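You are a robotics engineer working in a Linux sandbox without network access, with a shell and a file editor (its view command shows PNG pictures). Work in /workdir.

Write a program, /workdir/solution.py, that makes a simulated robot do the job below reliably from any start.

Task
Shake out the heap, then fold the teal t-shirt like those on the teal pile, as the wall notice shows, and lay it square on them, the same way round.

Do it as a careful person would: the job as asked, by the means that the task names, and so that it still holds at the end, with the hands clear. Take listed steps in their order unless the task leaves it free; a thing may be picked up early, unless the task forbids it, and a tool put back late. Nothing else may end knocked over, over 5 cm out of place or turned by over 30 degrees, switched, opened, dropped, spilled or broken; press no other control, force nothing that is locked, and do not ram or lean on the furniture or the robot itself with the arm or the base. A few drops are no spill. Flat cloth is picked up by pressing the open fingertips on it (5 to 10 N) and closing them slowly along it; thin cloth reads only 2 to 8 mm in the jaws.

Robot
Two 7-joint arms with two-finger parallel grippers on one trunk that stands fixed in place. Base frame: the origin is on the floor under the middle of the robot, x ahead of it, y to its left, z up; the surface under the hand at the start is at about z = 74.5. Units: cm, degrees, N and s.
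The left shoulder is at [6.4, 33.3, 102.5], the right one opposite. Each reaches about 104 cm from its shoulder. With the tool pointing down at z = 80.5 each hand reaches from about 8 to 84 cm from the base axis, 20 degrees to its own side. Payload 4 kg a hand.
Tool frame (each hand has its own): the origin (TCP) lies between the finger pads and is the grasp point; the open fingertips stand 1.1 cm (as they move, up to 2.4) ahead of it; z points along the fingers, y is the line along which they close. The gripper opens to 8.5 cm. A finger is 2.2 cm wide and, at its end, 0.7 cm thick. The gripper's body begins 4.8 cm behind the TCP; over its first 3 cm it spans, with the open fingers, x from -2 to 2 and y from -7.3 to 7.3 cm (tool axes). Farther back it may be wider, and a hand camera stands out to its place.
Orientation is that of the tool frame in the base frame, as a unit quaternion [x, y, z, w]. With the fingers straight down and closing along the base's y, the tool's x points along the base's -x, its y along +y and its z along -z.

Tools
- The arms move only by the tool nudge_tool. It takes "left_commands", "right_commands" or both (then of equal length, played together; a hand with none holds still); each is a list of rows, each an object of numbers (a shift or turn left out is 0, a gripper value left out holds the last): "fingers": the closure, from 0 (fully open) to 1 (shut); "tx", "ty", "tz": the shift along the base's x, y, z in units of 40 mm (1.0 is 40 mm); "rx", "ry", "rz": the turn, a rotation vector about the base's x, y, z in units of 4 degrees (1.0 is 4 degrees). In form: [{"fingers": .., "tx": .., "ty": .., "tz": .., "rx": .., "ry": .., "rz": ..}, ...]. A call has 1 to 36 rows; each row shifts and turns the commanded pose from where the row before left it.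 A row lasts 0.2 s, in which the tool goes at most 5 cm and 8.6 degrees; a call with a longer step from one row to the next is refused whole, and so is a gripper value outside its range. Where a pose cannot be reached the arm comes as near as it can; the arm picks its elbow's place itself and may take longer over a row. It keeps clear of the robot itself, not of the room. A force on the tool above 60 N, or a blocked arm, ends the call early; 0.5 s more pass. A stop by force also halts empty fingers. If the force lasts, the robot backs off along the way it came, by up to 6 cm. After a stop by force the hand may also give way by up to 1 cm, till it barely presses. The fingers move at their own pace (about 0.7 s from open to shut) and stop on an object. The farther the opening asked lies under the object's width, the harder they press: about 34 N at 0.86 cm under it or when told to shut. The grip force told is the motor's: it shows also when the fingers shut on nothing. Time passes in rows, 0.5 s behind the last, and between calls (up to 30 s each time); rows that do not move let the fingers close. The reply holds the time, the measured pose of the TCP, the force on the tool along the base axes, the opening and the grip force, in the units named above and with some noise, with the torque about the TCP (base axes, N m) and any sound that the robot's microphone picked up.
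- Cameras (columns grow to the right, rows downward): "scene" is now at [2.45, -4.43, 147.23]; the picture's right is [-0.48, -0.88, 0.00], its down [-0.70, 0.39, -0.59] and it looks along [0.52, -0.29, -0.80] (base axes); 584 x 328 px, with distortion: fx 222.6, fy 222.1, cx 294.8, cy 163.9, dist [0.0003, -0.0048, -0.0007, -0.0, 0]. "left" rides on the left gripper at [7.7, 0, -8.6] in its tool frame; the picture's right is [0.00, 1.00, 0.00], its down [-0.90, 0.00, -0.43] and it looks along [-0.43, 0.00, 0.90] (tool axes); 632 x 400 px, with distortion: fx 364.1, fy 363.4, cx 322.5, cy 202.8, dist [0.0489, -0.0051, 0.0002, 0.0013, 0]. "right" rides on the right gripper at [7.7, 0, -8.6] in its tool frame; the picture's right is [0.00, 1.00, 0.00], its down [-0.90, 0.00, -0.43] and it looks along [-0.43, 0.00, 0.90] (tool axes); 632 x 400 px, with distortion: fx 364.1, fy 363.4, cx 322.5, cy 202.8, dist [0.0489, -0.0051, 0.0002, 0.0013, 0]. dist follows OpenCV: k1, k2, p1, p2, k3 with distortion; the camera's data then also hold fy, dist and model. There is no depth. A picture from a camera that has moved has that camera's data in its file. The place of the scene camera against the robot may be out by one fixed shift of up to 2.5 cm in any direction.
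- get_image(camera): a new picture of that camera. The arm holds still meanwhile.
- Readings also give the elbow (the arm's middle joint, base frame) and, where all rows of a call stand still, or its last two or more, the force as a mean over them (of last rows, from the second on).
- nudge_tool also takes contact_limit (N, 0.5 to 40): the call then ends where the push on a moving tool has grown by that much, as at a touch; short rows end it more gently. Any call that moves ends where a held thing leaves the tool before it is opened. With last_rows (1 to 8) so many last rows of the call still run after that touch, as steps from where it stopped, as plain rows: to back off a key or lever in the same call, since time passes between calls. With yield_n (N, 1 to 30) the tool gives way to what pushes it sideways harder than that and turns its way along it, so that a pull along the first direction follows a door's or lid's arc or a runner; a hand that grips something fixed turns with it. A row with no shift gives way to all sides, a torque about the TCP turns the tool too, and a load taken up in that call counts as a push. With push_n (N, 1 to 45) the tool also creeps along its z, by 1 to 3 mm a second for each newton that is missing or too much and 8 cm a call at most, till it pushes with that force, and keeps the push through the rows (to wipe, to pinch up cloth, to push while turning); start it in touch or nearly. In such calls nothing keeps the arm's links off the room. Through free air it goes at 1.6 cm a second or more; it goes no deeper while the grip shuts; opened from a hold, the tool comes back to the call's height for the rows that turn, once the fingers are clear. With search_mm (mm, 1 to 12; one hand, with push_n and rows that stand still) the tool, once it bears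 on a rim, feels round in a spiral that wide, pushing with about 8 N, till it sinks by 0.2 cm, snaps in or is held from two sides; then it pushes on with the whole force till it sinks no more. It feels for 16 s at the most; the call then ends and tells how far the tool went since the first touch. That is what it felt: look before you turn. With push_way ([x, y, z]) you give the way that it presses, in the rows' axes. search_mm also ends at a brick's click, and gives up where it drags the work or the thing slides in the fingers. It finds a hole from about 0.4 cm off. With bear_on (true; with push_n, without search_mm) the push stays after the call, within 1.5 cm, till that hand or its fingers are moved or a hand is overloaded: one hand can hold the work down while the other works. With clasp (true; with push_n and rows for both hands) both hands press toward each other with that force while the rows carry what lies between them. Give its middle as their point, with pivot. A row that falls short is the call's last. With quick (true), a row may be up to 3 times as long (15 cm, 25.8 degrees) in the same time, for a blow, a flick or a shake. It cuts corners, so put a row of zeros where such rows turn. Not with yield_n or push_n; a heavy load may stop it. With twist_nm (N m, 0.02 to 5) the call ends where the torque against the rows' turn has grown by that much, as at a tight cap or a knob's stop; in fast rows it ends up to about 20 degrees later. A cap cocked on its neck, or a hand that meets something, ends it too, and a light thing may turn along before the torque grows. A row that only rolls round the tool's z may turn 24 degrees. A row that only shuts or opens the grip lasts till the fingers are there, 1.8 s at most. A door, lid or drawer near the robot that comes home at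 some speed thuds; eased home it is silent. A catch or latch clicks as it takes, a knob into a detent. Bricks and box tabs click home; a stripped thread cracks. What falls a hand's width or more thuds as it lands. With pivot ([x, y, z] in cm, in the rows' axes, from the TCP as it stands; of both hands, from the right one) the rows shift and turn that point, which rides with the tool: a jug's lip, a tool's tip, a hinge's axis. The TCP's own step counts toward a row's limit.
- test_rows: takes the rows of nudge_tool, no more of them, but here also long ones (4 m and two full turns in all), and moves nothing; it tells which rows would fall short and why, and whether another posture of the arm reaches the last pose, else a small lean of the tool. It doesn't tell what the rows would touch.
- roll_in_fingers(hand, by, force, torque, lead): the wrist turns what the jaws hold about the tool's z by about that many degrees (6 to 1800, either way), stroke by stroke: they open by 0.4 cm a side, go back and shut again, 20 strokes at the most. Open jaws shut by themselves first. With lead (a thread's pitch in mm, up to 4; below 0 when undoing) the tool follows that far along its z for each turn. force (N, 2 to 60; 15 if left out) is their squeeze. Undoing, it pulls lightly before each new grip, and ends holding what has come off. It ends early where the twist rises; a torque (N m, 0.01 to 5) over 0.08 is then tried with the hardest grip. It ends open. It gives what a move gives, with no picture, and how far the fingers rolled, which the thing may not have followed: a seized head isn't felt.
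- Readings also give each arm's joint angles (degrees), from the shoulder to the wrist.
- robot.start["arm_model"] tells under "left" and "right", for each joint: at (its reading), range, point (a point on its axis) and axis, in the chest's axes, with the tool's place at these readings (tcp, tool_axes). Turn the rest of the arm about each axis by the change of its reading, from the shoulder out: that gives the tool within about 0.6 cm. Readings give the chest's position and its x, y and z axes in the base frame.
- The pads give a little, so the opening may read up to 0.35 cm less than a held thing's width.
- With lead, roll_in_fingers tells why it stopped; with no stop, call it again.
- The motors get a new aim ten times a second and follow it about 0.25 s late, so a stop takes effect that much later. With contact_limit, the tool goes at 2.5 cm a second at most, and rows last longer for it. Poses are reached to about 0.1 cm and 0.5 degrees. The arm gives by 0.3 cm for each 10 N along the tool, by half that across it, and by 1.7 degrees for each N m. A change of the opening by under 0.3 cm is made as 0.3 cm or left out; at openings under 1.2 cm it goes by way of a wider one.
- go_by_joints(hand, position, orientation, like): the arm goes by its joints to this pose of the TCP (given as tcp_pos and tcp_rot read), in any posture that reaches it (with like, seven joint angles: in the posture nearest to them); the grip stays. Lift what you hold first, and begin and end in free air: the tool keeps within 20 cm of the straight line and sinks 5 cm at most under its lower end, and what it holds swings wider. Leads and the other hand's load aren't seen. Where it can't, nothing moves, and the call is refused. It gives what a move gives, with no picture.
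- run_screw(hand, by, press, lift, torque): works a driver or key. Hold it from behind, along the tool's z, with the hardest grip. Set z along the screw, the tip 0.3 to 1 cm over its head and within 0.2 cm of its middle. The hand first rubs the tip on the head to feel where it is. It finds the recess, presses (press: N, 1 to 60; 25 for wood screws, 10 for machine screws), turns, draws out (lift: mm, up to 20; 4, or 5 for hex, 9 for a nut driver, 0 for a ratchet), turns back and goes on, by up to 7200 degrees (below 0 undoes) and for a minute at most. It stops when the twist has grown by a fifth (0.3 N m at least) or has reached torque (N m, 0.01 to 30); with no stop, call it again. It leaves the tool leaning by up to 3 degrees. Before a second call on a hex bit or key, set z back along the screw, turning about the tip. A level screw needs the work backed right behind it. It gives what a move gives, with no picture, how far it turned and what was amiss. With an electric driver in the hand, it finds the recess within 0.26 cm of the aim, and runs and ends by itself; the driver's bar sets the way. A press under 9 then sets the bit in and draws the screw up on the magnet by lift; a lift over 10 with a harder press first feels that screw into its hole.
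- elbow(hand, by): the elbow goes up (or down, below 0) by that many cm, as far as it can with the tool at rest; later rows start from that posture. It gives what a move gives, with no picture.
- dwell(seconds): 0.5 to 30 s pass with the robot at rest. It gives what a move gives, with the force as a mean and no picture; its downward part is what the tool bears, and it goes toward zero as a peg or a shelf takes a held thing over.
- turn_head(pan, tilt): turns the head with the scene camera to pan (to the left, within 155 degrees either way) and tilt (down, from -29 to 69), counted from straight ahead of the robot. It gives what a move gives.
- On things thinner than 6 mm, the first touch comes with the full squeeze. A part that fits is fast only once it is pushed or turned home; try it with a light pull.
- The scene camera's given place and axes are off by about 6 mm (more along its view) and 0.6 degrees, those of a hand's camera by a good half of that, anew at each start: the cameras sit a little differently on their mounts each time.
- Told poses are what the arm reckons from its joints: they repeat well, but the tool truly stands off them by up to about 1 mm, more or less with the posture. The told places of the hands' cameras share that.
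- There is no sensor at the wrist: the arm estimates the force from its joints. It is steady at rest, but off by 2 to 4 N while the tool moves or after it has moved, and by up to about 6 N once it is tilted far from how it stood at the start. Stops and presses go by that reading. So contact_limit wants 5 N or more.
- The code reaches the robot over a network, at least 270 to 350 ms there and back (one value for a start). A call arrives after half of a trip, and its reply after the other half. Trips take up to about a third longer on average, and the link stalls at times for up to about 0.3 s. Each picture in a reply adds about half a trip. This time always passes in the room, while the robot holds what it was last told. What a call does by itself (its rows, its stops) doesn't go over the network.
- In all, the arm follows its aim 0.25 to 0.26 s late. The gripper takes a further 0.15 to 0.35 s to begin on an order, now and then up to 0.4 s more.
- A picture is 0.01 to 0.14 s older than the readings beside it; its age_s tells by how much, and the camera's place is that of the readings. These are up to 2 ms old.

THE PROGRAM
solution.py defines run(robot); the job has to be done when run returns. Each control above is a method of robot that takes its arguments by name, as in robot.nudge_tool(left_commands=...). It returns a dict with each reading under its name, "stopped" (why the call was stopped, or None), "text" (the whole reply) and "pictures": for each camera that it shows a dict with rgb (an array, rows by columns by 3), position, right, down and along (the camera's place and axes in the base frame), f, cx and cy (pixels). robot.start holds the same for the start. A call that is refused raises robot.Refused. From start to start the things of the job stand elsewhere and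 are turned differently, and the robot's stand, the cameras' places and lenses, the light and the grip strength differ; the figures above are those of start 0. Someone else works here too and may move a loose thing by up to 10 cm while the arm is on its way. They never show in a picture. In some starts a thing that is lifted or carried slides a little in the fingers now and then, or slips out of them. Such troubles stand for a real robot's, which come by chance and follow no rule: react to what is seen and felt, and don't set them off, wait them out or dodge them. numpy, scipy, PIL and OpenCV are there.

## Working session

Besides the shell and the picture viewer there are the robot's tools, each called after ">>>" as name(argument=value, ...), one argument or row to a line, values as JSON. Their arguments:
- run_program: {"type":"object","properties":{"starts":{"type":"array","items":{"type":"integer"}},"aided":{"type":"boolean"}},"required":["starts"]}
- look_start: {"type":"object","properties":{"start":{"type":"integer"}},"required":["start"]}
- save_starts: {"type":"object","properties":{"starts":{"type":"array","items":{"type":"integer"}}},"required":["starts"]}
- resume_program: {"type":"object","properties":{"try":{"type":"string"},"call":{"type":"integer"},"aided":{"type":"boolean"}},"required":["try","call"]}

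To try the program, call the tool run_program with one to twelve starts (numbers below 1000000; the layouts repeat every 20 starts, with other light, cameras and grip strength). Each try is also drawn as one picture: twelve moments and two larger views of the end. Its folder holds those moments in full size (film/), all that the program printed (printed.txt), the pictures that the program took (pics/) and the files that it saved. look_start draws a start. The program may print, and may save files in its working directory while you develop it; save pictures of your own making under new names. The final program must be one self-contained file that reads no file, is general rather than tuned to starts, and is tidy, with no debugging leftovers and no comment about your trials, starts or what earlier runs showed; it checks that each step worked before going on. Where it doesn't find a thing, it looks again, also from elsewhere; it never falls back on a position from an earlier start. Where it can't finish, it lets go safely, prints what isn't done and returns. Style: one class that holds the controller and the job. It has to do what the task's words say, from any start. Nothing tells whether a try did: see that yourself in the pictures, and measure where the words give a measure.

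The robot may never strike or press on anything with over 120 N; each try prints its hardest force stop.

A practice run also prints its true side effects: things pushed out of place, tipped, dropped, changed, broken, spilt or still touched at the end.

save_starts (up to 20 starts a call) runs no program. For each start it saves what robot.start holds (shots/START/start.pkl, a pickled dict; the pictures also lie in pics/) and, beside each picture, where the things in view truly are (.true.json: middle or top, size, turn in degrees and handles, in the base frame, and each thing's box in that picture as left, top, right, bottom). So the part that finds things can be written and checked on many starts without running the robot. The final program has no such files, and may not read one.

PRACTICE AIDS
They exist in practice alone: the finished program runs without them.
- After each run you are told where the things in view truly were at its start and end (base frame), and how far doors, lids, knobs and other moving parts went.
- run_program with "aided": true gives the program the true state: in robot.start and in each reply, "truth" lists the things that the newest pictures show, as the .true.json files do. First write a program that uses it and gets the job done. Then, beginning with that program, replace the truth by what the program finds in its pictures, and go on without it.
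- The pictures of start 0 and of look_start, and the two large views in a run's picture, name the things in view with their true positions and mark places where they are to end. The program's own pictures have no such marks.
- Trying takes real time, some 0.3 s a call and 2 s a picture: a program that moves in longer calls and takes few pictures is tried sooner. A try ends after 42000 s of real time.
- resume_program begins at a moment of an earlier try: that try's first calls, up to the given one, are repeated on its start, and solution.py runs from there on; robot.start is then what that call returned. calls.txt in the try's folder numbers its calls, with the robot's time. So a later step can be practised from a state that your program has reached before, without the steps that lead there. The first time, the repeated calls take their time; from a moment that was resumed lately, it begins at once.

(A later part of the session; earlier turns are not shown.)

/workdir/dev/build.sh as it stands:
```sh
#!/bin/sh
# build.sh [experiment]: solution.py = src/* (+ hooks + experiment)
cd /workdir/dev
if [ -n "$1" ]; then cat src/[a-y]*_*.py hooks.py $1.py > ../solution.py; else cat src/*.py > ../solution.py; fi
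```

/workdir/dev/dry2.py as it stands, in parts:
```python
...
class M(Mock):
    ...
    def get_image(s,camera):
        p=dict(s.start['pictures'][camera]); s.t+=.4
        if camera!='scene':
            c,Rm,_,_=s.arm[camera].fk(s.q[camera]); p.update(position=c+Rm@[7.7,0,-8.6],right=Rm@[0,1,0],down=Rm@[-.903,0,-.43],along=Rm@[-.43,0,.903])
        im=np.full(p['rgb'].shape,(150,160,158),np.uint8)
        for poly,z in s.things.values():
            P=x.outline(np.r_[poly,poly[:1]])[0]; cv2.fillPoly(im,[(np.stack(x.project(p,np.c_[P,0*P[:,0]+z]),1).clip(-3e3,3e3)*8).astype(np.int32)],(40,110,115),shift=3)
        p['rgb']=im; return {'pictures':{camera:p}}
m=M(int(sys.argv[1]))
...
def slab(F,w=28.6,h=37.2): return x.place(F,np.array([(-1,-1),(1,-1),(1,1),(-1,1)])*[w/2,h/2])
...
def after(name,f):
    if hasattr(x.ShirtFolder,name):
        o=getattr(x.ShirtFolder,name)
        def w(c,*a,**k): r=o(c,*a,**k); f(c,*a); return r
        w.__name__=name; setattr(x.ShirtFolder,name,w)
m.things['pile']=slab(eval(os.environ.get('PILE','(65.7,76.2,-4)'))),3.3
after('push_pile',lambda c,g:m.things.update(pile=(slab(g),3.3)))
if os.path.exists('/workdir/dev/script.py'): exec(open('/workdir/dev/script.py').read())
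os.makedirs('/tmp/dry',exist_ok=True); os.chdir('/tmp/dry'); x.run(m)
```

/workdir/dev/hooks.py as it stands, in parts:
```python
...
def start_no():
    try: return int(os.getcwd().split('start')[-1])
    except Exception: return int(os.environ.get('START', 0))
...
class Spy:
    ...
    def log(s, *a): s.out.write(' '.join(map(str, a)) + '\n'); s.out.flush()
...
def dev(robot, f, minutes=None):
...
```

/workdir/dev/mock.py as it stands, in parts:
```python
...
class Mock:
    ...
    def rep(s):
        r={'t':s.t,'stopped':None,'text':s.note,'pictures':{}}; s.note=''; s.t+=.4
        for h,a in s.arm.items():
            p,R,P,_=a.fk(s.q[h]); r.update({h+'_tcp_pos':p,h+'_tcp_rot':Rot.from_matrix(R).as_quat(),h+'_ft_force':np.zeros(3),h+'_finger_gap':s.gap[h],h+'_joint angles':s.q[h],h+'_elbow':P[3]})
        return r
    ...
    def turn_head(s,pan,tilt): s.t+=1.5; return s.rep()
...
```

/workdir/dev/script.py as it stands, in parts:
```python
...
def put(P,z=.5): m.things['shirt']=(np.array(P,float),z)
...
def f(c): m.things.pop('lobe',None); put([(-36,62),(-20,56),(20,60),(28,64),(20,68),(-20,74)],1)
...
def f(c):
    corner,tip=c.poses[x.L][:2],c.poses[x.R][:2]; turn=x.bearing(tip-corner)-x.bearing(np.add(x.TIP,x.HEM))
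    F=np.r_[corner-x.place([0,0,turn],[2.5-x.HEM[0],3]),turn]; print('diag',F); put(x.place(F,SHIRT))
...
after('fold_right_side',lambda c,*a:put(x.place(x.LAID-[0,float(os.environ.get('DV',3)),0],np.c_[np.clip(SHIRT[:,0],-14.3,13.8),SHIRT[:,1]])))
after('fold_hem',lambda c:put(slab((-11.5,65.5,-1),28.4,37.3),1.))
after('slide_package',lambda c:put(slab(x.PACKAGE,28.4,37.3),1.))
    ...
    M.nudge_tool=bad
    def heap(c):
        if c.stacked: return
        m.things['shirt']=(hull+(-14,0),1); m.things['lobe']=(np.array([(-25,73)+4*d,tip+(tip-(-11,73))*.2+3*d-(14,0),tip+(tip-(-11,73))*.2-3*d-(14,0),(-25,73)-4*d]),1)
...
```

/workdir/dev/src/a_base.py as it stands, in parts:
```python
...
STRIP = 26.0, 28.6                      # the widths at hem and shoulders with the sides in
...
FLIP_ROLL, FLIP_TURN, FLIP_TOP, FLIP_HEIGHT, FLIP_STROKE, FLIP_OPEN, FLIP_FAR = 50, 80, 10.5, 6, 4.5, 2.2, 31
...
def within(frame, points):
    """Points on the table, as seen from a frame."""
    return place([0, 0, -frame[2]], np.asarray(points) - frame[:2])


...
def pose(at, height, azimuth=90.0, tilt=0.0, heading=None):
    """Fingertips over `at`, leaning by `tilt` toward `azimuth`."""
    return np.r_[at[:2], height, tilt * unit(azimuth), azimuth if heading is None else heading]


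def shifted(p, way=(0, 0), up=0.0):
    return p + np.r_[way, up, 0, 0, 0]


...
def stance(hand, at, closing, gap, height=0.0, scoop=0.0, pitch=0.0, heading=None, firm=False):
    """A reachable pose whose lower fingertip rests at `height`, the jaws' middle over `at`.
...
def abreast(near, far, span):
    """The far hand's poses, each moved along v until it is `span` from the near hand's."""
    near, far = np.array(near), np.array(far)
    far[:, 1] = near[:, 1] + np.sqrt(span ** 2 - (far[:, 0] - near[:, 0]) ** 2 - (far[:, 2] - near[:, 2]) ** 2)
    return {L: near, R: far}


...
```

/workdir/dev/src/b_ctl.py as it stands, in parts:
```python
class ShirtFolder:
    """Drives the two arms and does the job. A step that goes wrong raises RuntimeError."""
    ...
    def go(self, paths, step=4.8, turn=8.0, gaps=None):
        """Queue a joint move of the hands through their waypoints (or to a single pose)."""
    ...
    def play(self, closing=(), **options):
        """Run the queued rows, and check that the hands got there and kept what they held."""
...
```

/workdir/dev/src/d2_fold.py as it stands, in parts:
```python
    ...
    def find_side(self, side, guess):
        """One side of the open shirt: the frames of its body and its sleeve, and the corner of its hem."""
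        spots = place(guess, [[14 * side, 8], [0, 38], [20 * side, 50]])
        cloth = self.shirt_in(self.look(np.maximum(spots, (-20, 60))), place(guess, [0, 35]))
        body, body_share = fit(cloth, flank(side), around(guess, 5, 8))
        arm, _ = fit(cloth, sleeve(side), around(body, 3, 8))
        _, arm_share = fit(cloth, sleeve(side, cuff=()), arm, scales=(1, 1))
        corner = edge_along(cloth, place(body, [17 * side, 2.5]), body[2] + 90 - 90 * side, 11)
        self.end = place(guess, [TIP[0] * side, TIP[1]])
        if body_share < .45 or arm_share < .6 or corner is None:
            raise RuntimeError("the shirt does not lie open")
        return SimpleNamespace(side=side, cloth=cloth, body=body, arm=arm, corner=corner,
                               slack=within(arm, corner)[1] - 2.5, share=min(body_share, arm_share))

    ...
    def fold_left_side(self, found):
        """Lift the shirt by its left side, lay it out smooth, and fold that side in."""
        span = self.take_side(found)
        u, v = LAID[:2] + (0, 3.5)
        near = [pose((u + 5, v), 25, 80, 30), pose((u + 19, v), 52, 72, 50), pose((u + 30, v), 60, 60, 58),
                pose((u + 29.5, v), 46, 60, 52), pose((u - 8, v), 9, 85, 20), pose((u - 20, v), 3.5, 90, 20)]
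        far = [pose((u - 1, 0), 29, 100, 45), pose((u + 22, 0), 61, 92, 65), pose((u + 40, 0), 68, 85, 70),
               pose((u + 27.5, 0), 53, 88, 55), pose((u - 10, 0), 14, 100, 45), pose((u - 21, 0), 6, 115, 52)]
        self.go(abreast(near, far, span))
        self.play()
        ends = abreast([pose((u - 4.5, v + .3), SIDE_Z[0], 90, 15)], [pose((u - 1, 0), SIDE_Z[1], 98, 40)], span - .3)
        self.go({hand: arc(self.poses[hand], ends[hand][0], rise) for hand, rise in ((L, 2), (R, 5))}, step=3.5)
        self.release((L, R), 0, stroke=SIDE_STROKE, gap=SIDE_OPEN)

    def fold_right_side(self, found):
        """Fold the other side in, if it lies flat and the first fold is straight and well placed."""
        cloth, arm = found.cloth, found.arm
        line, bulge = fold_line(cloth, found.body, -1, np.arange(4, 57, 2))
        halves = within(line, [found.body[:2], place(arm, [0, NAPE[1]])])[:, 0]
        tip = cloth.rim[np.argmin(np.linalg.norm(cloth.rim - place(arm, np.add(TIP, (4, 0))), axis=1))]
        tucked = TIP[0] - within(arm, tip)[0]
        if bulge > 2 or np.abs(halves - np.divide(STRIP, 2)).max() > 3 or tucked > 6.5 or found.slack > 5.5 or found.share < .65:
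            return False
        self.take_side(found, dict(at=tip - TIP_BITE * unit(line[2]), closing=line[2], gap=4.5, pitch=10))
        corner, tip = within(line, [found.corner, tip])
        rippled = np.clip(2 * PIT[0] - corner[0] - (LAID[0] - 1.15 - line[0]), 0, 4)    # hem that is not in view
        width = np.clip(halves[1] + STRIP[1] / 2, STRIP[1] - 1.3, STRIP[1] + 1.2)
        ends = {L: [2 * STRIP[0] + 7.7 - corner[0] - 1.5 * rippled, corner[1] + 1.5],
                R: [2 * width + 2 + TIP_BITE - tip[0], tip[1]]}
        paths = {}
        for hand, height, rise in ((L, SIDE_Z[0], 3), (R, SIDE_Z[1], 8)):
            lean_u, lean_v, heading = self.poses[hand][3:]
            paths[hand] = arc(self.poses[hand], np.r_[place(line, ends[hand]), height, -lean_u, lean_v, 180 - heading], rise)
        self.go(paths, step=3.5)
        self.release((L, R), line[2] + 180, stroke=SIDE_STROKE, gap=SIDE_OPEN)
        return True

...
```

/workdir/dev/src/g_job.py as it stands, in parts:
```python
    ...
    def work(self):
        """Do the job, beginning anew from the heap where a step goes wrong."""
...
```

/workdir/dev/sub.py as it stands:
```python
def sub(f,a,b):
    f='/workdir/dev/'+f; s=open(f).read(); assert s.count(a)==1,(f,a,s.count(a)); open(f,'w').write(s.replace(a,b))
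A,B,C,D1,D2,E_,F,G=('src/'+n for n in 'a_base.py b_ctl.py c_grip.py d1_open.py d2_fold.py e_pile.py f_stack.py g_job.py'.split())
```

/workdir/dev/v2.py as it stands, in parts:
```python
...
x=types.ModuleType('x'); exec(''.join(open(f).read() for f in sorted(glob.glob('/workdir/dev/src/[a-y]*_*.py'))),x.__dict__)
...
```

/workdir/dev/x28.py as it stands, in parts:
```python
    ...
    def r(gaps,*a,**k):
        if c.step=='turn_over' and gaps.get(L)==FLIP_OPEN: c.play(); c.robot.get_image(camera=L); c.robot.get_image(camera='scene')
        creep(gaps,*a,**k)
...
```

```bash
cd /workdir/dev; cat > e4.py <<'EOF'
from sub import *
sub(D2,'arm_share < .6 or corner','arm_share < .55 or corner')
sub(D2,'''                               slack=within(arm, corner)[1] - 2.5, share=min(body_share, arm_share))''','''                               slack=within(arm, corner)[1] - 2.5, flat=body_share > .6 and arm_share > .78)''')
sub(D2,'''        if bulge > 2 or np.abs(halves - np.divide(STRIP, 2)).max() > 3 or tucked > 6.5 or found.slack > 5.5 or found.share < .65:
''','''        astray = np.abs(halves - np.divide(STRIP, 2)).max()
        if not found.flat or bulge > 2 or astray > 3 or tucked > 6.5 or found.slack > 5.5:
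''')
sub('script.py',"after('fold_hem',lambda c:put(slab((-11.5,65.5,-1),28.4,37.3),1.))","""after('fold_hem',lambda c:put(slab((-16.5,65.5,-1),28.4,37.3),1.))
view0=x.ShirtFolder.view
def view1(c,hand,*a):
    if sys._getframe(1).f_code.co_name=='fold_hem': put(np.maximum(m.things['shirt'][0]-(.5,31.5),(-99,47)),.8)
    return view0(c,hand,*a)
x.ShirtFolder.view=view1""")
EOF
PYTHONPATH=. python3 e4.py
cat > x29.py <<'EOF'
k=start_no()%20; V={}
if k%3==0: V.update(FLIP_FAR=24)
globals().update(V)
def stereo(c):
    for d in ((10,0),(-20,0)): c.go({R:shifted(c.poses[R],d,-12*(d[0]>0))}); c.play(); c.robot.get_image(camera=R)
def peek(c):
    pinch,creep=c.pinch,c.creep
    def p(grips,**k):
        c.log('   grips',[(h[0],np.round(g['at'],1).tolist(),stance(h,**g)[3:].round().tolist()) for h,g in grips.items()]); pinch(grips,**k)
        if c.step=='turn_over': c.robot.get_image(camera=L); c.robot.get_image(camera=R)
    c.pinch=p
    for s in 'clear_pile return_pile let_go lay_aside hang_and_shake spread_by_the_ends lay_by_a_side lay_to_the_right find_side fold_left_side fold_right_side find_strip fold_hem slide_package fetch_pile turn_over check_stack'.split():
        def w(*a,f=getattr(c,s),s=s):
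            c.log('==',s); c.step=s; r=f(*a)
            if s=='find_side': c.log('   side',r.side,'flat',r.flat,'printed',round(r.cloth.printed),'slack',round(r.slack,1))
            if s=='find_strip': c.log('== hem_up')
            if s=='check_stack': stereo(c)
            return r
        w.__name__=s; setattr(c,s,w)
def job(c):
    c.log(V); peek(c); c.robot.turn_head(pan=-38,tilt=42); c.work()
def run(robot): dev(robot,job,minutes=165)
EOF
./build.sh x29; time DRY=1 python3 dry2.py 1 2>&1 | grep -v "pic right\|pic left" | cut -c1-235 | awk '/== fold_left_side/{f=1} f'
```

```text
== fold_left_side
   grips [('l', [-26.8, 56.4], [1.0, 10.0, 84.0]), ('r', [-26.5, 107.6], [-7.0, 41.0, 100.0])]
#33[95.9|3] pinch<take_side(14) L[-26.7  57.   -0.4] F[0 0 8] g4.50 q44,72,-4,33,4,65,5 R[-26.6 108.4   0.1] F[0 0 9] g5.50 q-9,82,0,26,32,35,-46
#34[98.4|4] pinch<take_side(8) L[-26.5  57.2   1.6] F[0 0 0] g0.40 q44,72,-4,31,3,67,5 R[-26.4 108.6   2. ] F[0 0 0] g0.40 q-10,80,-1,27,32,36,-45
#35[106.5|4] fold_left_side<fold_sides(36) L[-36.   56.5   3.5] F[0 0 0] g0.40 q36,61,-4,56,1,44,7 R[-37.  107.9   6. ] F[0 0 0] g0.40 q-7,81,-3,26,35,23,-38
   ! clear (10.0, 2.8, 0.8, 21) j6 [23. 63.] dq 9
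== find_side
#36[114.0|4] look<find_side(33) L[-28.  38.  16.] F[0 0 0] g2.20 q41,31,-4,90,1,44,5 R[-1.9 54.8 51. ] F[0 0 0] g8.50 q-15,-6,-19,73,13,96,-46
#38[116.7|4] look<find_side(7) R[-15.3  85.   51. ] F[0 0 0] g8.50 q-10,34,-14,27,28,91,-37
#40[119.0|4] look<find_side(5) R[ 4.9 96.6 51. ] F[0 0 0] g8.50 q-36,35,-18,27,19,84,-17
   fit find_side [-15.9  49.9  -0.9] 1.0
   fit find_side [-16.4  50.4  -1.7] 0.93
   fit find_side [-16.6  50.4  -2. ] 0.9
   side 1 flat True printed 0 slack -0.1
== fold_right_side
   fold_line fold_right_side [-30.5  50.1  -1.1] 0.11
   grips [('l', [8.0, 52.0], [6.0, 15.0, 69.0]), ('r', [20.8, 99.9], [0.0, 10.0, 89.0])]
#42[123.1|5] pinch<take_side(14) L[ 8.3 52.8 -0.3] F[0 0 8] g4.50 q71,74,-3,30,5,59,-8 R[ 20.8 100.5  -0.4] F[0 0 8] g4.50 q-52,67,-16,47,17,57,-8
#43[125.4|5] pinch<take_side(7) L[ 8.5 53.   1.7] F[0 0 0] g0.40 q72,72,-3,31,5,59,-8 R[ 20.9 100.7   1.5] F[0 0 0] g0.40 q-52,66,-16,46,17,60,-7
== fold_hem
== find_strip
#44[132.9|5] look<find_strip(33) L[-28.  38.  16.] F[0 0 0] g2.20 q40,31,-6,90,3,44,4 R[-15.1  97.   51. ] F[0 0 0] g8.50 q-13,38,-6,28,25,72,-34
#46[135.2|5] look<find_strip(5) R[-15.5  77.   51. ] F[0 0 0] g8.50 q-4,30,-8,28,21,100,-39
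#48[137.5|5] look<find_strip(5) R[-15.8  57.   51. ] F[0 0 0] g8.50 q10,13,-12,53,22,102,-59
   box find_strip [-15.7  82.8  -1. ] [28.09, 65.71]
   fold_line <genexpr> [-30.5  50.2  -1.1] 0.12
   fold_line <genexpr> [-2.1 49.7 -1. ] 0.15
   fold_line find_strip [-16.3  49.9 -90.7] 0.16
== hem_up
   grips [('l', [-27.9, 50.7], [0.0, 6.0, 179.0]), ('r', [-4.6, 50.5], [0.0, 6.0, 179.0])]
#50[142.0|5] pinch<fold_hem(16) L[-27.9  50.7  -0.2] F[0 0 8] g4.00 q51,65,17,52,-18,60,-80 R[-4.6 50.5 -0.2] F[0 0 8] g4.00 q3,33,-3,132,31,13,8
#51[144.3|5] pinch<fold_hem(7) L[-27.7  50.9   2.2] F[0 0 0] g0.40 q51,63,17,50,-18,63,-80 R[-4.4 50.7  2.2] F[0 0 0] g0.40 q-1,29,-8,132,29,18,10
#52[147.8|6] fold_hem<attempt(13) L[-28.2  52.1  23. ] F[0 0 0] g0.40 q52,43,19,56,-16,63,-80 R[-4.3 51.9 23. ] F[0 0 0] g0.40 q-11,0,-27,120,22,52,16
   fit fold_hem [-30.8  18.8  -0.9] 0.99
== slide_package
#54[156.1|6] look<find_package(35) L[-28.  38.  16.] F[0 0 0] g2.20 q38,31,-10,90,6,45,1 R[-16.  60.  51.] F[0 0 0] g8.50 q11,15,-5,50,20,102,-55
   box find_package [-16.5  65.5  -1. ] [28.45, 37.57]
#56[160.0|6] slide_package<attempt(13) L[-26.   52.1   0.9] F[0 0 0] g2.00 q44,57,-5,68,7,37,-5 R[-24.1  71.6   0.9] F[0 0 0] g2.00 q7,51,1,84,23,37,-71
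#57[161.1|6] bear<slide_package(1) L[-26.   52.1   0.5] F[0 0 0] g2.00 q44,58,-5,68,7,36,-5 R[-24.1  71.6   0.5] F[0 0 0] g2.00 q8,51,1,84,23,36,-71
== fetch_pile
#58[165.2|6] look<find_package(16) L[-28.  38.  16.] F[0 0 0] g2.00 q38,31,-8,90,5,45,2 R[-22.5  66.5  51. ] F[0 0 0] g8.50 q11,30,-5,28,23,106,-51
   box find_package [-22.5  72.5   9. ] [28.46, 37.55]
#60[170.3|7] look<find_pile(19) R[65.7 69.7 51. ] F[0 0 0] g8.50 q-88,31,36,29,-37,98,58
#62[174.1] joints right like[-105.   30.  -18.   29.   18.   98.   58.] q[-106.   32.  -24.   28.    6.   95.   45.] None
   fit find_pile [65.7 75.7 -3.7] 0.99
#63[178.0|7] push_pile<move_pile(15) R[85.8 74.7  4.2] F[0 0 0] g8.50 q-92,73,5,28,14,62,-51
#64[179.1|7] push_pile<move_pile(1) R[85.8 74.7 -0.3] F[0 0 0] g8.50 q-92,76,5,28,14,59,-52
#65[184.6|7] push_pile<move_pile(23) R[34.2 81.4 -0.8] F[0 0 0] g8.50 q-64,52,-7,81,7,47,-66
#66[188.3|7] look<find_pile(14) R[15.8 70.8 51. ] F[0 0 0] g8.50 q-68,4,-30,65,2,90,-6
   fit find_pile [-21.2  73.4   8.6] 0.85
#68[191.2|7] look<find_pile(8) R[-21.2  67.4  51. ] F[0 0 0] g8.50 q0,32,-38,28,45,109,-55
#70[195.0] joints right like[  6.  29. -18.  28.  18. 109. -55.] q[  7.  30. -13.  29.  27. 106. -51.] None
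   fit find_pile [-22.4  72.6   8.8] 0.88
#71[198.7|7] push_pile<move_pile(14) R[-41.7  70.2   3.8] F[0 0 0] g8.50 q6,71,-9,27,3,75,-135
#72[199.8|7] push_pile<move_pile(1) R[-41.7  70.2  -0.7] F[0 0 0] g8.50 q6,75,-9,27,4,73,-135
#73[204.5|7] push_pile<move_pile(19) R[-1.4 73.5  0.1] F[0 0 0] g8.50 q3,58,8,79,26,64,-135
#74[208.0|8] look<find_pile(13) R[15.8 70.8 51. ] F[0 0 0] g8.50 q-38,2,3,65,-1,90,-4
#76[211.8] joints right like[-57.   2. -18.  65.  18.  90.  -4.] q[-58.   3. -18.  65.   1.  90.  -5.] None
   fit find_pile [15.9 76.4 13. ] 0.99
#77[215.3|8] push_pile<move_pile(13) R[34.8 78.7  3.7] F[0 0 0] g8.50 q-62,45,0,86,0,49,-60
#78[216.4|8] push_pile<move_pile(1) R[34.8 78.7 -0.8] F[0 0 0] g8.50 q-62,49,0,87,0,43,-60
#79[219.1|8] push_pile<move_pile(9) R[27.8 78.1 -0.8] F[0 0 0] g8.50 q-54,47,1,92,-1,40,-66
#80[222.8|8] look<find_pile(14) R[ 8.9 69.7 51. ] F[0 0 0] g8.50 q-45,3,-19,65,6,91,-17
   fit find_pile [15.9 76.4 13. ] 0.99
#82[226.7|8] push_pile<move_pile(13) R[34.8 78.7  3.7] F[0 0 0] g8.50 q-61,45,3,86,-3,49,-58
#83[227.8|8] push_pile<move_pile(1) R[34.8 78.7 -0.8] F[0 0 0] g8.50 q-61,49,2,87,-3,43,-58
#84[230.5|8] push_pile<move_pile(9) R[27.8 78.1 -0.8] F[0 0 0] g8.50 q-53,47,3,93,-3,40,-64
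#85[234.2|8] look<find_pile(14) R[ 8.9 69.7 51. ] F[0 0 0] g8.50 q-43,3,-16,65,6,91,-17
   fit find_pile [ 9.  75.3 13. ] 0.99
== turn_over
#87[236.9|9] look<turn_over(7) R[-22.5  66.5  51. ] F[0 0 0] g8.50 q5,31,-25,27,37,108,-54
   grips [('l', [-32.0, 54.0], [5.0, 24.0, 146.0]), ('r', [-36.1, 82.7], [11.0, 34.0, 104.0])]
#89[241.0|9] pinch<turn_over(14) L[-32.4  54.4   0.7] F[0 0 9] g5.50 q38,58,1,70,-16,30,-37 R[-36.3  83.6   0.9] F[ 0  0 11] g5.50 q12,80,-13,27,54,72,-61
#90[243.5|9] pinch<turn_over(8) L[-32.2  54.6   2.7] F[0 0 0] g0.40 q39,56,2,69,-16,33,-38 R[-36.1  83.8   2.9] F[0 0 0] g0.40 q12,78,-13,27,53,72,-60
== check_stack
#93[249.4|9] look<check_stack(21) L[24.7 62.   6.1] F[0 0 0] g2.20 q72,78,-9,30,-10,22,-23 R[20.1 91.1  6.1] F[0 0 0] g2.20 q-106,103,-93,78,46,50,-6
   ! clear (18.3, 2.2, 1.6, 0) j6 [ 4. 59.] dq 22
#94[254.3|9] look<check_stack(20) L[-28.  38.  16.] F[0 0 0] g2.20 q40,31,-6,90,3,44,4 R[ 9.  69.3 51. ] F[0 0 0] g8.50 q-90,18,-94,64,33,97,-37
#96[258.1] joints right like[-44.   2. -18.  64.  18.  97. -37.] q[-45.   3. -19.  65.   6.  91. -17.] None
#97[259.8|9] attempt(4) R[19.  69.3 39. ] F[0 0 0] g8.50 q-56,-3,-9,93,-4,68,3
#99[262.1|9] attempt(5) R[-1.  69.3 39. ] F[0 0 0] g8.50 q-37,6,-28,85,15,71,-38
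== return_pile
#101[264.2|9] look<find_pile(4) R[ 9.  69.3 51. ] F[0 0 0] g8.50 q-48,3,-21,65,6,91,-17
   fit find_pile [ 9.  75.3 13. ] 0.99
#103[268.1|9] push_pile<move_pile(13) R[-8.9 75.   4.6] F[0 0 0] g8.50 q-2,62,-10,60,36,84,-139
#104[269.2|9] push_pile<move_pile(1) R[-8.9 75.   0.1] F[0 0 0] g8.50 q-2,65,-9,61,37,80,-141
#105[273.3|10] push_pile<move_pile(16) R[19.7 78.5  0.1] F[0 0 0] g8.50 q-26,55,-2,88,43,58,-138
#106[277.0|10] look<find_pile(14) R[37.3 69.5 51. ] F[0 0 0] g8.50 q-82,6,-14,61,0,91,23
   fit find_pile [ 9.  75.4 12.8] 0.88
#108[279.5|10] look<find_pile(6) R[ 9.  69.4 51. ] F[0 0 0] g8.50 q-58,4,-33,65,7,91,-18
   fit find_pile [ 9.  75.3 13. ] 0.99
#110[283.4|10] push_pile<move_pile(13) R[-8.9 75.   4.6] F[0 0 0] g8.50 q-5,62,-16,60,41,86,-141
#111[284.5|10] push_pile<move_pile(1) R[-8.9 75.   0.1] F[0 0 0] g8.50 q-5,66,-16,61,42,82,-143
#112[288.6|10] push_pile<move_pile(16) R[19.7 78.5  0.1] F[0 0 0] g8.50 q-30,55,-9,88,48,61,-141
#113[292.3|10] look<find_pile(14) R[37.3 69.5 51. ] F[0 0 0] g8.50 q-90,7,-25,61,2,91,22
   fit find_pile [37.4 75.   2.5] 0.99
#115[296.4|10] push_pile<move_pile(14) R[19.9 74.9  4.6] F[0 0 0] g8.50 q-33,48,-15,95,50,64,-144
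#116[297.5|10] push_pile<move_pile(1) R[19.9 74.9  0.1] F[0 0 0] g8.50 q-32,53,-13,95,52,60,-148
#117[301.6|10] push_pile<move_pile(16) R[48.3 77.5  0.1] F[0 0 0] g8.50 q-60,54,-6,91,59,48,-128
#118[305.5|10] look<find_pile(15) R[65.7 69.7 51. ] F[0 0 0] g8.50 q-111,35,-46,27,23,96,40
#120[309.3] joints right like[-105.   31.  -18.   27.   18.   96.   40.] q[-107.   32.  -26.   28.    7.   95.   45.] None
   fit find_pile [37.4 75.   2.5] 0.39
#121[311.4|11] look<find_pile(6) R[37.4 69.  51. ] F[0 0 0] g8.50 q-97,7,-33,61,3,91,21
   fit find_pile [37.4 75.   2.5] 0.99
#123[315.5|11] push_pile<move_pile(14) R[19.9 74.9  4.6] F[0 0 0] g8.50 q-36,49,-20,95,53,67,-146
#124[316.6|11] push_pile<move_pile(1) R[19.9 74.9  0.1] F[0 0 0] g8.50 q-35,54,-18,95,55,63,-150
#125[320.7|11] push_pile<move_pile(16) R[48.3 77.5  0.1] F[0 0 0] g8.50 q-62,54,-10,90,62,50,-130
#126[324.6|11] look<find_pile(15) R[65.7 69.7 51. ] F[0 0 0] g8.50 q-112,35,-51,27,27,96,39
#128[328.4] joints right like[-105.   31.  -18.   27.   18.   96.   39.] q[-107.   32.  -26.   28.    7.   95.   45.] None
   fit find_pile [65.7 75.3 -3.6] 0.99
real	0m11.901s
user	0m11.748s
sys	0m0.501s
```

```bash
cd /workdir/dev; sed -n 1,60p mock.py; cat k1.py | head -30
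```

```text
import sys,os,importlib.util,pickle
sys.path.insert(0,'/workdir/dev')
from kin import *
class Mock:
    class Refused(Exception): pass
    def __init__(s,n):
        s.start=pickle.load(open(f'/workdir/shots/{n%20}/start.pkl','rb')); s.arm={h:Arm(s.start,h) for h in('left','right')}
        s.q={h:s.arm[h].q0.copy() for h in s.arm}; s.t=0; s.gap={h:8.5 for h in s.arm}; s.note=''
    def rep(s):
        r={'t':s.t,'stopped':None,'text':s.note,'pictures':{}}; s.note=''; s.t+=.4
        for h,a in s.arm.items():
            p,R,P,_=a.fk(s.q[h]); r.update({h+'_tcp_pos':p,h+'_tcp_rot':Rot.from_matrix(R).as_quat(),h+'_ft_force':np.zeros(3),h+'_finger_gap':s.gap[h],h+'_joint angles':s.q[h],h+'_elbow':P[3]})
        return r
    def nudge_tool(s,left_commands=None,right_commands=None,quick=False,**kw):
        C={h:r for h,r in (('left',left_commands),('right',right_commands)) if r}; n=len(next(iter(C.values()))); assert n<=36; cur={h:s.arm[h].fk(s.q[h])[:2] for h in C}; s.clear=(99,); s.j6=[999,-999]; s.dq=0
        for i in range(n):
            for h in C:
                r=C[h][i]; p,R=cur[h]
                d=4*np.array([r.get(k,0) for k in('tx','ty','tz')]); w=4*np.array([r.get(k,0) for k in('rx','ry','rz')]); k=3 if quick else 1
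                if np.linalg.norm(d)>5*k or np.linalg.norm(w)>8.6*k: raise s.Refused(f'long row {h} {i} {d} {w}')
                p=p+d; R=Rot.from_rotvec(np.radians(w)).as_matrix()@R; cur[h]=p,R; q0=s.q[h]
                s.q[h],e,er,_=s.arm[h].ik(p,R,s.q[h],n=12,up=.02); s.dq=max(s.dq,np.abs(s.q[h]-q0).max()); s.j6=[min(s.j6[0],s.q[h][5]),max(s.j6[1],s.q[h][5])]
                if e>.5 or er>2: s.note+=f'{h} out of reach row {i} {e:.1f} {er:.1f}\n'
                if 'fingers' in r: s.gap[h]=max(.4,8.5*(1-r['fingers']))
            if os.environ.get('ROWS') and os.environ['ROWS'] in [f.name for f in __import__('traceback').extract_stack()]: print('     ',i,*[(toT(cur[h][0]).round(),s.q[h].round().astype(int)) for h in C],clearance(s.arm,s.q['left'],s.q['right'])[0])
            s.clear=min(s.clear,(*map(float,clearance(s.arm,s.q['left'],s.q['right'])),i))
            if s.note: break
        s.t+=.2*n+.5; return s.rep()
    def go_by_joints(s,hand,position,orientation,like=None):
        s.q[hand],e,er,_=s.arm[hand].ik(np.array(position),Rot.from_quat(orientation).as_matrix(),like,up=0); assert e<.3; s.t+=3; return s.rep()
    def turn_head(s,pan,tilt): s.t+=1.5; return s.rep()
    def dwell(s,seconds): s.t+=seconds; return s.rep()
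    def get_image(s,camera): s.t+=.5; return {'pictures':{camera:s.start['pictures']['scene']}}
if __name__=='__main__':
    os.environ['START']=sys.argv[1]
    sp=importlib.util.spec_from_file_location('sol','/workdir/solution.py'); m=importlib.util.module_from_spec(sp); sp.loader.exec_module(m); m.run(Mock(int(sys.argv[1])))
    if os.path.exists('/workdir/dev/batch.t0'): os.remove('/workdir/dev/batch.t0')
from mock import *
m=Mock(0)
for ql,qr in (((80,44,6,31,5,50,-12),(-53,31,-25,46,26,51,-16)),((76,83,-30,29,78,16,-93),(-92,69,-60,59,20,78,15)),((80,77,-4,31,18,19,-57),(-90,69,-58,62,19,74,14))):
    print(clearance(m.arm,np.array(ql,float),np.array(qr,float)))
import re,glob
out=[]
for f in glob.glob('/workdir/runs/027*/log.txt'):
    for l in open(f):
        q=re.findall(r' q(-?\d+(?:,-?\d+){6})',l)
        if len(q)==2: out.append((clearance(m.arm,*[np.array(a.split(','),float) for a in q]),f[18:-8],l[:60]))
for o in sorted(out)[:22]: print(o)
```

```bash
cd /workdir/dev; cat > k2.py <<'EOF'
from v2 import *
from mock import *
def test(near,far,u=-16,v=56.5,span=51.5,show=False):
    m=Mock(1); m.q={'left':np.array([44,72,-4,31,3,67,5.]),'right':np.array([-10,80,-1,27,32,36,-45.])}; m.gap={h:.4 for h in m.q}; m.start={**m.start,**m.rep()}
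    c=x.ShirtFolder(m); c.go(x.abreast([x.pose((u+p[0],v),*p[1:]) for p in near],[x.pose((u+p[0],0),*p[1:]) for p in far],span)); out=[]
    rows=c.rows
    for r in rows:
        c.rows=[r]; c.play(); out.append(m.clear[0])
    print(len(rows),min(out),np.round(out).astype(int),flush=True)
N=[(5,25,80,30),(19,52,72,50),(30,60,60,58),(29.5,46,60,52),(-8,9,85,20),(-20,3.5,90,20)]
F=[(-1,29,100,45),(22,61,92,65),(40,68,85,70),(27.5,53,88,55),(-10,14,100,45),(-21,6,115,52)]
test(N,F)
test(N,[(-1,29,100,45),(22,61,102,65),(40,68,98,70),(27.5,53,104,58),(-10,14,104,45),(-21,6,115,52)])
test(N,[(-1,29,100,45),(22,61,110,68),(40,68,108,72),(27.5,53,115,62),(-10,14,108,45),(-21,6,115,52)])
test(N,[(-1,29,100,45),(22,61,110,58),(40,68,108,62),(27.5,53,115,50),(-10,14,108,45),(-21,6,115,52)])
test([(5,25,80,30),(19,52,66,55),(30,60,55,66),(29.5,46,54,62),(-8,9,85,20),(-20,3.5,90,20)],F)
test([(5,25,80,30),(19,52,66,55),(30,60,55,66),(29.5,46,54,62),(-8,9,85,20),(-20,3.5,90,20)],[(-1,29,100,45),(22,61,102,65),(40,68,98,70),(27.5,53,104,58),(-10,14,104,45),(-21,6,115,52)])
EOF
python3 k2.py
```

```text
36 10.0 [25 25 25 24 23 22 21 21 20 20 19 18 17 16 16 15 14 12 12 12 11 10 12 15 17 19 21 23 24 26 26 27 26 28 30 31]
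37 15.0 [25 25 25 24 23 22 22 22 22 22 22 21 21 20 20 19 18 17 17 16 16 15 16 18 20 22 23 25 26 27 28 28 28 27 29 30 31]
37 18.1 [25 25 25 24 23 22 22 23 23 23 24 24 23 23 23 22 22 21 20 19 19 18 19 20 22 24 26 27 28 29 29 29 29 28 29 30 31]
37 14.6 [25 25 25 24 23 22 22 22 23 22 22 21 20 20 20 20 20 20 19 18 16 15 15 17 20 22 24 26 28 29 30 30 30 29 30 31 31]
36 11.3 [25 25 25 24 23 22 22 22 21 21 20 19 18 17 16 15 14 13 13 12 12 11 14 17 19 21 23 25 26 27 27 27 27 28 30 31]
37 15.8 [25 25 25 24 23 22 22 23 23 23 22 22 22 21 20 20 19 18 17 17 16 16 17 19 21 23 25 26 28 28 29 29 28 27 29 30 31]
```

```bash
cd /workdir/dev; cat > e5.py <<'EOF'
from sub import *
sub(D2,'pose((u + 22, 0), 61, 92, 65), pose((u + 40, 0), 68, 85, 70),','pose((u + 22, 0), 61, 102, 65), pose((u + 40, 0), 68, 98, 70),')
sub(D2,'pose((u + 27.5, 0), 53, 88, 55), pose((u - 10, 0), 14, 100, 45)','pose((u + 27.5, 0), 53, 104, 58), pose((u - 10, 0), 14, 104, 45)')
sub('dry2.py',"after('push_pile',lambda c,g:m.things.update(pile=(slab(g),3.3)))","""fp0=x.ShirtFolder.find_pile
def find_pile(self,near):
    f=sys._getframe(1)
    if f.f_code.co_name=='push_pile': m.things.update(pile=(slab(f.f_locals['goal']+eval(os.environ.get('ERR','0'))),3.3))
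    return fp0(self,near)
x.ShirtFolder.find_pile=find_pile""")
EOF
PYTHONPATH=. python3 e5.py; ./build.sh x29; DRY=1 python3 dry2.py 1 2>&1 | grep -v "pic right\|pic left" | cut -c1-200 | awk '/== fetch_pile/{f=1} f' | grep -v "look<\|joints"; for f in fold_left_side:1 lay_by_a_side:3 fold_hem:6 spread_by_the_ends:2 turn_over:4; do echo "#### $f"; FAIL=$f DRY=1 python3 dry2.py 1 2>&1 | grep -v "pic right\|pic left" | cut -c1-200 | awk '/stopped in row 3/{f=1} f' | awk '/== hang_and/{exit} 1' | grep "==\|!\|step\|lay_aside\|let_go" | head -16; done
```

```text
== fetch_pile
   box find_package [-22.5  72.5   9. ] [28.46, 37.55]
   fit find_pile [65.7 75.7 -3.7] 0.99
#65[182.5|8] push_pile<move_pile(15) R[85.8 74.7  4.2] F[0 0 0] g8.50 q-92,73,5,28,14,62,-51
#66[183.6|8] push_pile<move_pile(1) R[85.8 74.7 -0.3] F[0 0 0] g8.50 q-92,76,5,28,14,59,-52
#67[189.1|8] push_pile<move_pile(23) R[34.2 81.4 -0.8] F[0 0 0] g8.50 q-65,52,-7,81,7,47,-67
   fit find_pile [15.9 76.4 13. ] 0.99
#70[196.7|8] push_pile<move_pile(13) R[34.8 78.7  3.7] F[0 0 0] g8.50 q-67,46,-8,86,8,49,-66
#71[197.8|8] push_pile<move_pile(1) R[34.8 78.7 -0.8] F[0 0 0] g8.50 q-66,50,-7,87,8,44,-66
#72[200.5|8] push_pile<move_pile(9) R[27.8 78.1 -0.8] F[0 0 0] g8.50 q-59,48,-7,92,7,41,-73
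   fit find_pile [ 9.  75.3 13. ] 0.99
== turn_over
   grips [('l', [-32.0, 54.0], [5.0, 24.0, 146.0]), ('r', [-36.1, 82.7], [11.0, 34.0, 104.0])]
#77[211.0|9] pinch<turn_over(14) L[-32.4  54.4   0.7] F[0 0 9] g5.50 q38,58,1,70,-16,30,-37 R[-36.3  83.6   0.9] F[ 0  0 11] g5.50 q10,80,-22,27,62,74,-63
#78[213.5|9] pinch<turn_over(8) L[-32.2  54.6   2.7] F[0 0 0] g0.40 q39,56,2,69,-16,33,-38 R[-36.1  83.8   2.9] F[0 0 0] g0.40 q10,79,-22,27,62,74,-62
== check_stack
   ! clear (18.7, 1.8, 0.0, 20) j6 [ 5. 63.] dq 22
#85[229.8|9] attempt(4) R[19.  69.3 39. ] F[0 0 0] g8.50 q-56,-3,-9,93,-4,68,3
#87[232.1|9] attempt(5) R[-1.  69.3 39. ] F[0 0 0] g8.50 q-37,6,-28,85,15,71,-38
== return_pile
   fit find_pile [ 9.  75.3 13. ] 0.99
#91[238.1|9] push_pile<move_pile(13) R[-8.9 75.   4.6] F[0 0 0] g8.50 q-2,62,-10,60,36,84,-139
#92[239.2|9] push_pile<move_pile(1) R[-8.9 75.   0.1] F[0 0 0] g8.50 q-2,65,-9,61,37,80,-141
#93[243.3|9] push_pile<move_pile(16) R[19.7 78.5  0.1] F[0 0 0] g8.50 q-26,55,-2,88,43,58,-138
   fit find_pile [37.4 75.   2.5] 0.99
#96[251.1|10] push_pile<move_pile(14) R[19.9 74.9  4.6] F[0 0 0] g8.50 q-29,47,-9,95,46,61,-141
#97[252.2|10] push_pile<move_pile(1) R[19.9 74.9  0.1] F[0 0 0] g8.50 q-28,52,-7,95,48,57,-145
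#98[256.3|10] push_pile<move_pile(16) R[48.3 77.5  0.1] F[0 0 0] g8.50 q-57,54,-1,91,54,45,-125
   fit find_pile [65.7 75.3 -3.6] 0.99
#### fold_left_side:1
   ! stopped in row 3: test
== lay_aside
== let_go
#34[99.4|4] let_go<attempt(13) L[-28.  38.  16.] F[0 0 0] g4.50 q40,31,-6,90,3,45,3 R[-26.6 108.4  12. ] F[0 0 0] g5.50 q-10,72,-3,27,31,42,-41
A step went wrong (fold sides: a move was stopped: test).
== clear_pile
== return_pile
#### lay_by_a_side:3
   ! stopped in row 3: test
== lay_aside
== let_go
#24[68.6|3] let_go<lay_aside(8) R[-13.   95.9  12. ] F[0 0 0] g5.50 q-15,65,5,26,4,78,-45
    c.log('==',s); c.step=s; r=f(*a)
  File "/workdir/solution.py", line 902, in lay_aside
    self.let_go([R])
    c.log('==',s); c.step=s; r=f(*a)
#### fold_hem:6
   ! stopped in row 3: test
== lay_aside
== let_go
#54[153.4|9] let_go<lay_aside(18) L[-28.  38.  16.] F[0 0 0] g4.50 q41,31,-4,90,1,44,5
    c.log('==',s); c.step=s; r=f(*a)
  File "/workdir/solution.py", line 897, in lay_aside
    self.let_go([L])
    c.log('==',s); c.step=s; r=f(*a)
#### spread_by_the_ends:2
   ! stopped in row 3: test
== lay_aside
== let_go
#20[55.1|2] let_go<lay_aside(14) L[-28.  38.  16.] F[0 0 0] g4.50 q43,31,-1,90,-1,44,7
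    c.log('==',s); c.step=s; r=f(*a)
  File "/workdir/solution.py", line 897, in lay_aside
    self.let_go([L])
    c.log('==',s); c.step=s; r=f(*a)
#### turn_over:4
```

```bash
cd /workdir/dev; sed -i 's/    def heap(c):/    def heap(c,*a):/' script.py; ROWS=check_stack DRY=1 python3 dry2.py 1 2>&1 | awk '/== check_stack/{f=1} f' | sed 's/array//g; s/np.float64//g' | head -24 | cut -c1-170; for f in fold_left_side:4 lay_by_a_side:3 fold_hem:6 spread_by_the_ends:2 check_stack:1; do echo "#### $f"; FAIL=$f DRY=1 python3 dry2.py 1 2>&1 | grep -v "pic right\|pic left" | cut -c1-200 | awk '/stopped in row 3/{f=1} f' | awk '/== hang_and/{exit} 1' | grep "!\|step\|lay_aside\|let_go\|Error" | grep -v "==" | head -16; done
```

```text
== check_stack
      0 (([-29.,  54.,  81.]), ([ 41,  55,   1,  68, -15,  35, -37])) (([-33.,  83.,  81.]), ([  3,  68, -23,  49,  63,  63, -72])) 18.8
      1 (([-26.,  55.,  83.]), ([ 44,  54,   1,  66, -13,  37, -36])) (([-30.,  83.,  83.]), ([ -4,  60, -24,  64,  64,  52, -79])) 20.2
      2 (([-23.,  55.,  84.]), ([ 46,  54,   1,  64, -13,  38, -36])) (([-27.,  84.,  84.]), ([-10,  54, -24,  76,  66,  41, -85])) 21.2
      3 (([-20.,  55.,  85.]), ([ 48,  54,   1,  63, -12,  40, -36])) (([-24.,  84.,  85.]), ([-17,  49, -24,  85,  69,  29, -91])) 22.4
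      4 (([-17.,  56.,  86.]), ([ 50,  54,   0,  60, -11,  42, -36])) (([-20.,  85.,  86.]), ([-27,  47, -28,  90,  66,  21, -87])) 24.4
      5 (([-13.,  56.,  87.]), ([ 53,  55,   0,  57, -11,  43, -36])) (([-16.,  85.,  86.]), ([-36,  47, -33,  94,  63,  17, -82])) 25.2
      6 (([-10.,  57.,  87.]), ([ 55,  57,   0,  55, -10,  44, -36])) (([-13.,  86.,  86.]), ([-41,  45, -29,  99,  66,   5, -85])) 25.0
      7 (([-7., 57., 87.]), ([ 57,  58,   0,  51, -10,  45, -36])) (([-9., 86., 86.]), ([-55,  49, -43, 100,  67,   7, -77])) 25.6
      8 (([-3., 58., 87.]), ([ 60,  61,  -1,  46,  -9,  47, -36])) (([-5., 87., 87.]), ([-68,  56, -55, 101,  66,  11, -69])) 26.1
      9 (([ 1., 58., 87.]), ([ 62,  63,  -1,  40,  -8,  50, -36])) (([-2., 87., 87.]), ([-79,  65, -65, 101,  64,  14, -59])) 26.3
      10 (([ 4., 59., 87.]), ([ 64,  67,  -1,  32,  -8,  53, -36])) (([ 2., 88., 86.]), ([-88,  74, -73, 100,  62,  18, -50])) 26.4
      11 (([ 8., 59., 87.]), ([ 66,  68,  -1,  30,  -8,  51, -35])) (([ 6., 88., 86.]), ([-95,  86, -81,  98,  60,  23, -38])) 26.6
      12 (([11., 60., 87.]), ([ 68,  70,  -2,  30,  -8,  47, -33])) (([ 9., 88., 86.]), ([-100,   95,  -88,   95,   56,   31,  -28])) 27.2
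      13 (([15., 60., 86.]), ([ 69,  72,  -4,  30,  -9,  40, -31])) (([13., 89., 85.]), ([-102,   99,  -91,   90,   53,   37,  -21])) 24.7
      14 (([18., 60., 84.]), ([ 70,  74,  -6,  31,  -9,  33, -27])) (([16., 89., 83.]), ([-104,  102,  -92,   86,   51,   43,  -15])) 22.1
      15 (([22., 61., 82.]), ([ 71,  77,  -9,  31, -10,  24, -22])) (([20., 90., 81.]), ([-105,  104,  -94,   81,   50,   48,  -10])) 20.0
      16 (([22., 61., 82.]), ([ 71,  78,  -9,  30, -10,  25, -23])) (([20., 90., 81.]), ([-106,  104,  -94,   81,   50,   48,  -10])) 19.9
      17 (([22., 61., 82.]), ([ 71,  78,  -9,  30, -10,  25, -23])) (([20., 90., 82.]), ([-106,  104,  -94,   81,   49,   48,   -9])) 19.8
      18 (([22., 61., 82.]), ([ 72,  78,  -9,  29, -10,  25, -23])) (([20., 90., 82.]), ([-106,  104,  -94,   80,   49,   48,   -9])) 19.7
      19 (([22., 61., 82.]), ([ 72,  78,  -9,  29, -10,  26, -23])) (([21., 90., 82.]), ([-106,  104,  -94,   80,   49,   48,   -9])) 19.6
      20 (([23., 61., 82.]), ([ 72,  78,  -9,  30, -10,  22, -23])) (([22., 90., 82.]), ([-106,  104,  -94,   78,   48,   51,   -7])) 18.7
#81[219.4|11] look<check_stack(21) L[24.7 62.   6.1] F[0 0 0] g2.20 q72,78,-9,30,-10,22,-23 R[20.1 91.1  6.1] F[0 0 0] g2.20 q-106,104,-94,78,48,51,-7
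   ! clear (18.7, 1.8, 0.0, 20) j6 [ 5. 63.] dq 22
#### fold_left_side:4
   ! stopped in row 3: test
#37[110.9|4] let_go<lay_aside(12) L[-28.  38.  16.] F[0 0 0] g4.50 q40,31,-6,90,2,44,4
#38[116.6|4] lay_aside<attempt(24) R[-32.  62.   6.] F[0 0 0] g0.40 q18,44,-1,87,25,36,-62
#39[119.1|4] let_go<attempt(8) L[-28.  38.  16.] F[0 0 0] g4.50 q40,31,-5,90,2,44,4 R[-32.  62.  12.] F[0 0 0] g4.50 q16,39,-3,84,23,44,-58
A step went wrong (fold sides: a move was stopped: test).
#### lay_by_a_side:3
   ! stopped in row 3: test
#24[68.6|3] let_go<lay_aside(8) R[-13.   95.9  12. ] F[0 0 0] g5.50 q-15,65,5,26,4,78,-45
#25[73.5|3] lay_aside<attempt(20) L[-20.5  54.1  29.2] F[0 0 0] g0.40 q52,33,5,71,-10,39,6 R[40. 72. 45.] F[0 0 0] g5.50 q-61,10,14,68,-6,83,9
#26[78.4|3] lay_aside<attempt(20) L[-42.  58.   6.] F[0 0 0] g0.40 q37,62,9,47,-11,52,6
#27[81.9|3] let_go<attempt(13) L[-28.  38.  16.] F[0 0 0] g4.50 q47,31,6,90,-6,45,11 R[40.  72.  45.2] F[0 0 0] g5.50 q-61,10,14,68,-6,83,9
A step went wrong (lay by a side: a move was stopped: test).
#### fold_hem:6
   ! stopped in row 3: test
#54[153.4|7] let_go<lay_aside(18) L[-28.  38.  16.] F[0 0 0] g4.50 q41,31,-4,90,1,44,5
#55[159.5|7] lay_aside<attempt(26) R[-32.  62.   6.] F[0 0 0] g0.40 q23,44,8,88,14,35,-54
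#56[162.0|7] let_go<attempt(8) L[-28.  38.  16.] F[0 0 0] g4.50 q41,31,-4,90,1,44,5 R[-32.  62.  12.] F[0 0 0] g4.50 q22,39,7,84,14,43,-51
A step went wrong (fold hem: a move was stopped: test).
#### spread_by_the_ends:2
   ! stopped in row 3: test
#20[55.1|3] let_go<lay_aside(14) L[-28.  38.  16.] F[0 0 0] g4.50 q43,31,-1,90,-1,44,7
#21[62.4|3] lay_aside<attempt(32) R[-32.  62.   6.] F[0 0 0] g0.40 q31,45,21,88,-3,34,-40
#22[64.9|3] let_go<attempt(8) L[-28.  38.  16.] F[0 0 0] g4.50 q43,31,-1,90,-1,44,7 R[-32.  62.  12.] F[0 0 0] g4.50 q31,40,22,85,-2,42,-40
A step went wrong (spread by the ends: a move was stopped: test).
#### check_stack:1
   ! stopped in row 3: test
#82[224.1|11] let_go<attempt(19) L[-28.  38.  16.] F[0 0 0] g4.50 q40,31,-6,90,3,44,4 R[20.1 91.1 12. ] F[0 0 0] g4.50 q-106,97,-94,79,42,50,-9
A step went wrong (check stack: a move was stopped: test).
#89[241.6|11] let_go<lay_aside(7) L[-28.  38.  16.] F[0 0 0] g4.50 q40,31,-6,90,3,44,4
#90[248.7|11] lay_aside<clear_pile(31) R[-32.  62.   6.] F[0 0 0] g0.40 q18,44,0,87,23,36,-61
#91[251.2|12] let_go<clear_pile(8) L[-28.  38.  16.] F[0 0 0] g4.50 q40,31,-6,90,3,44,4 R[-32.  62.  12.] F[0 0 0] g4.50 q17,39,-2,84,21,44,-57
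```

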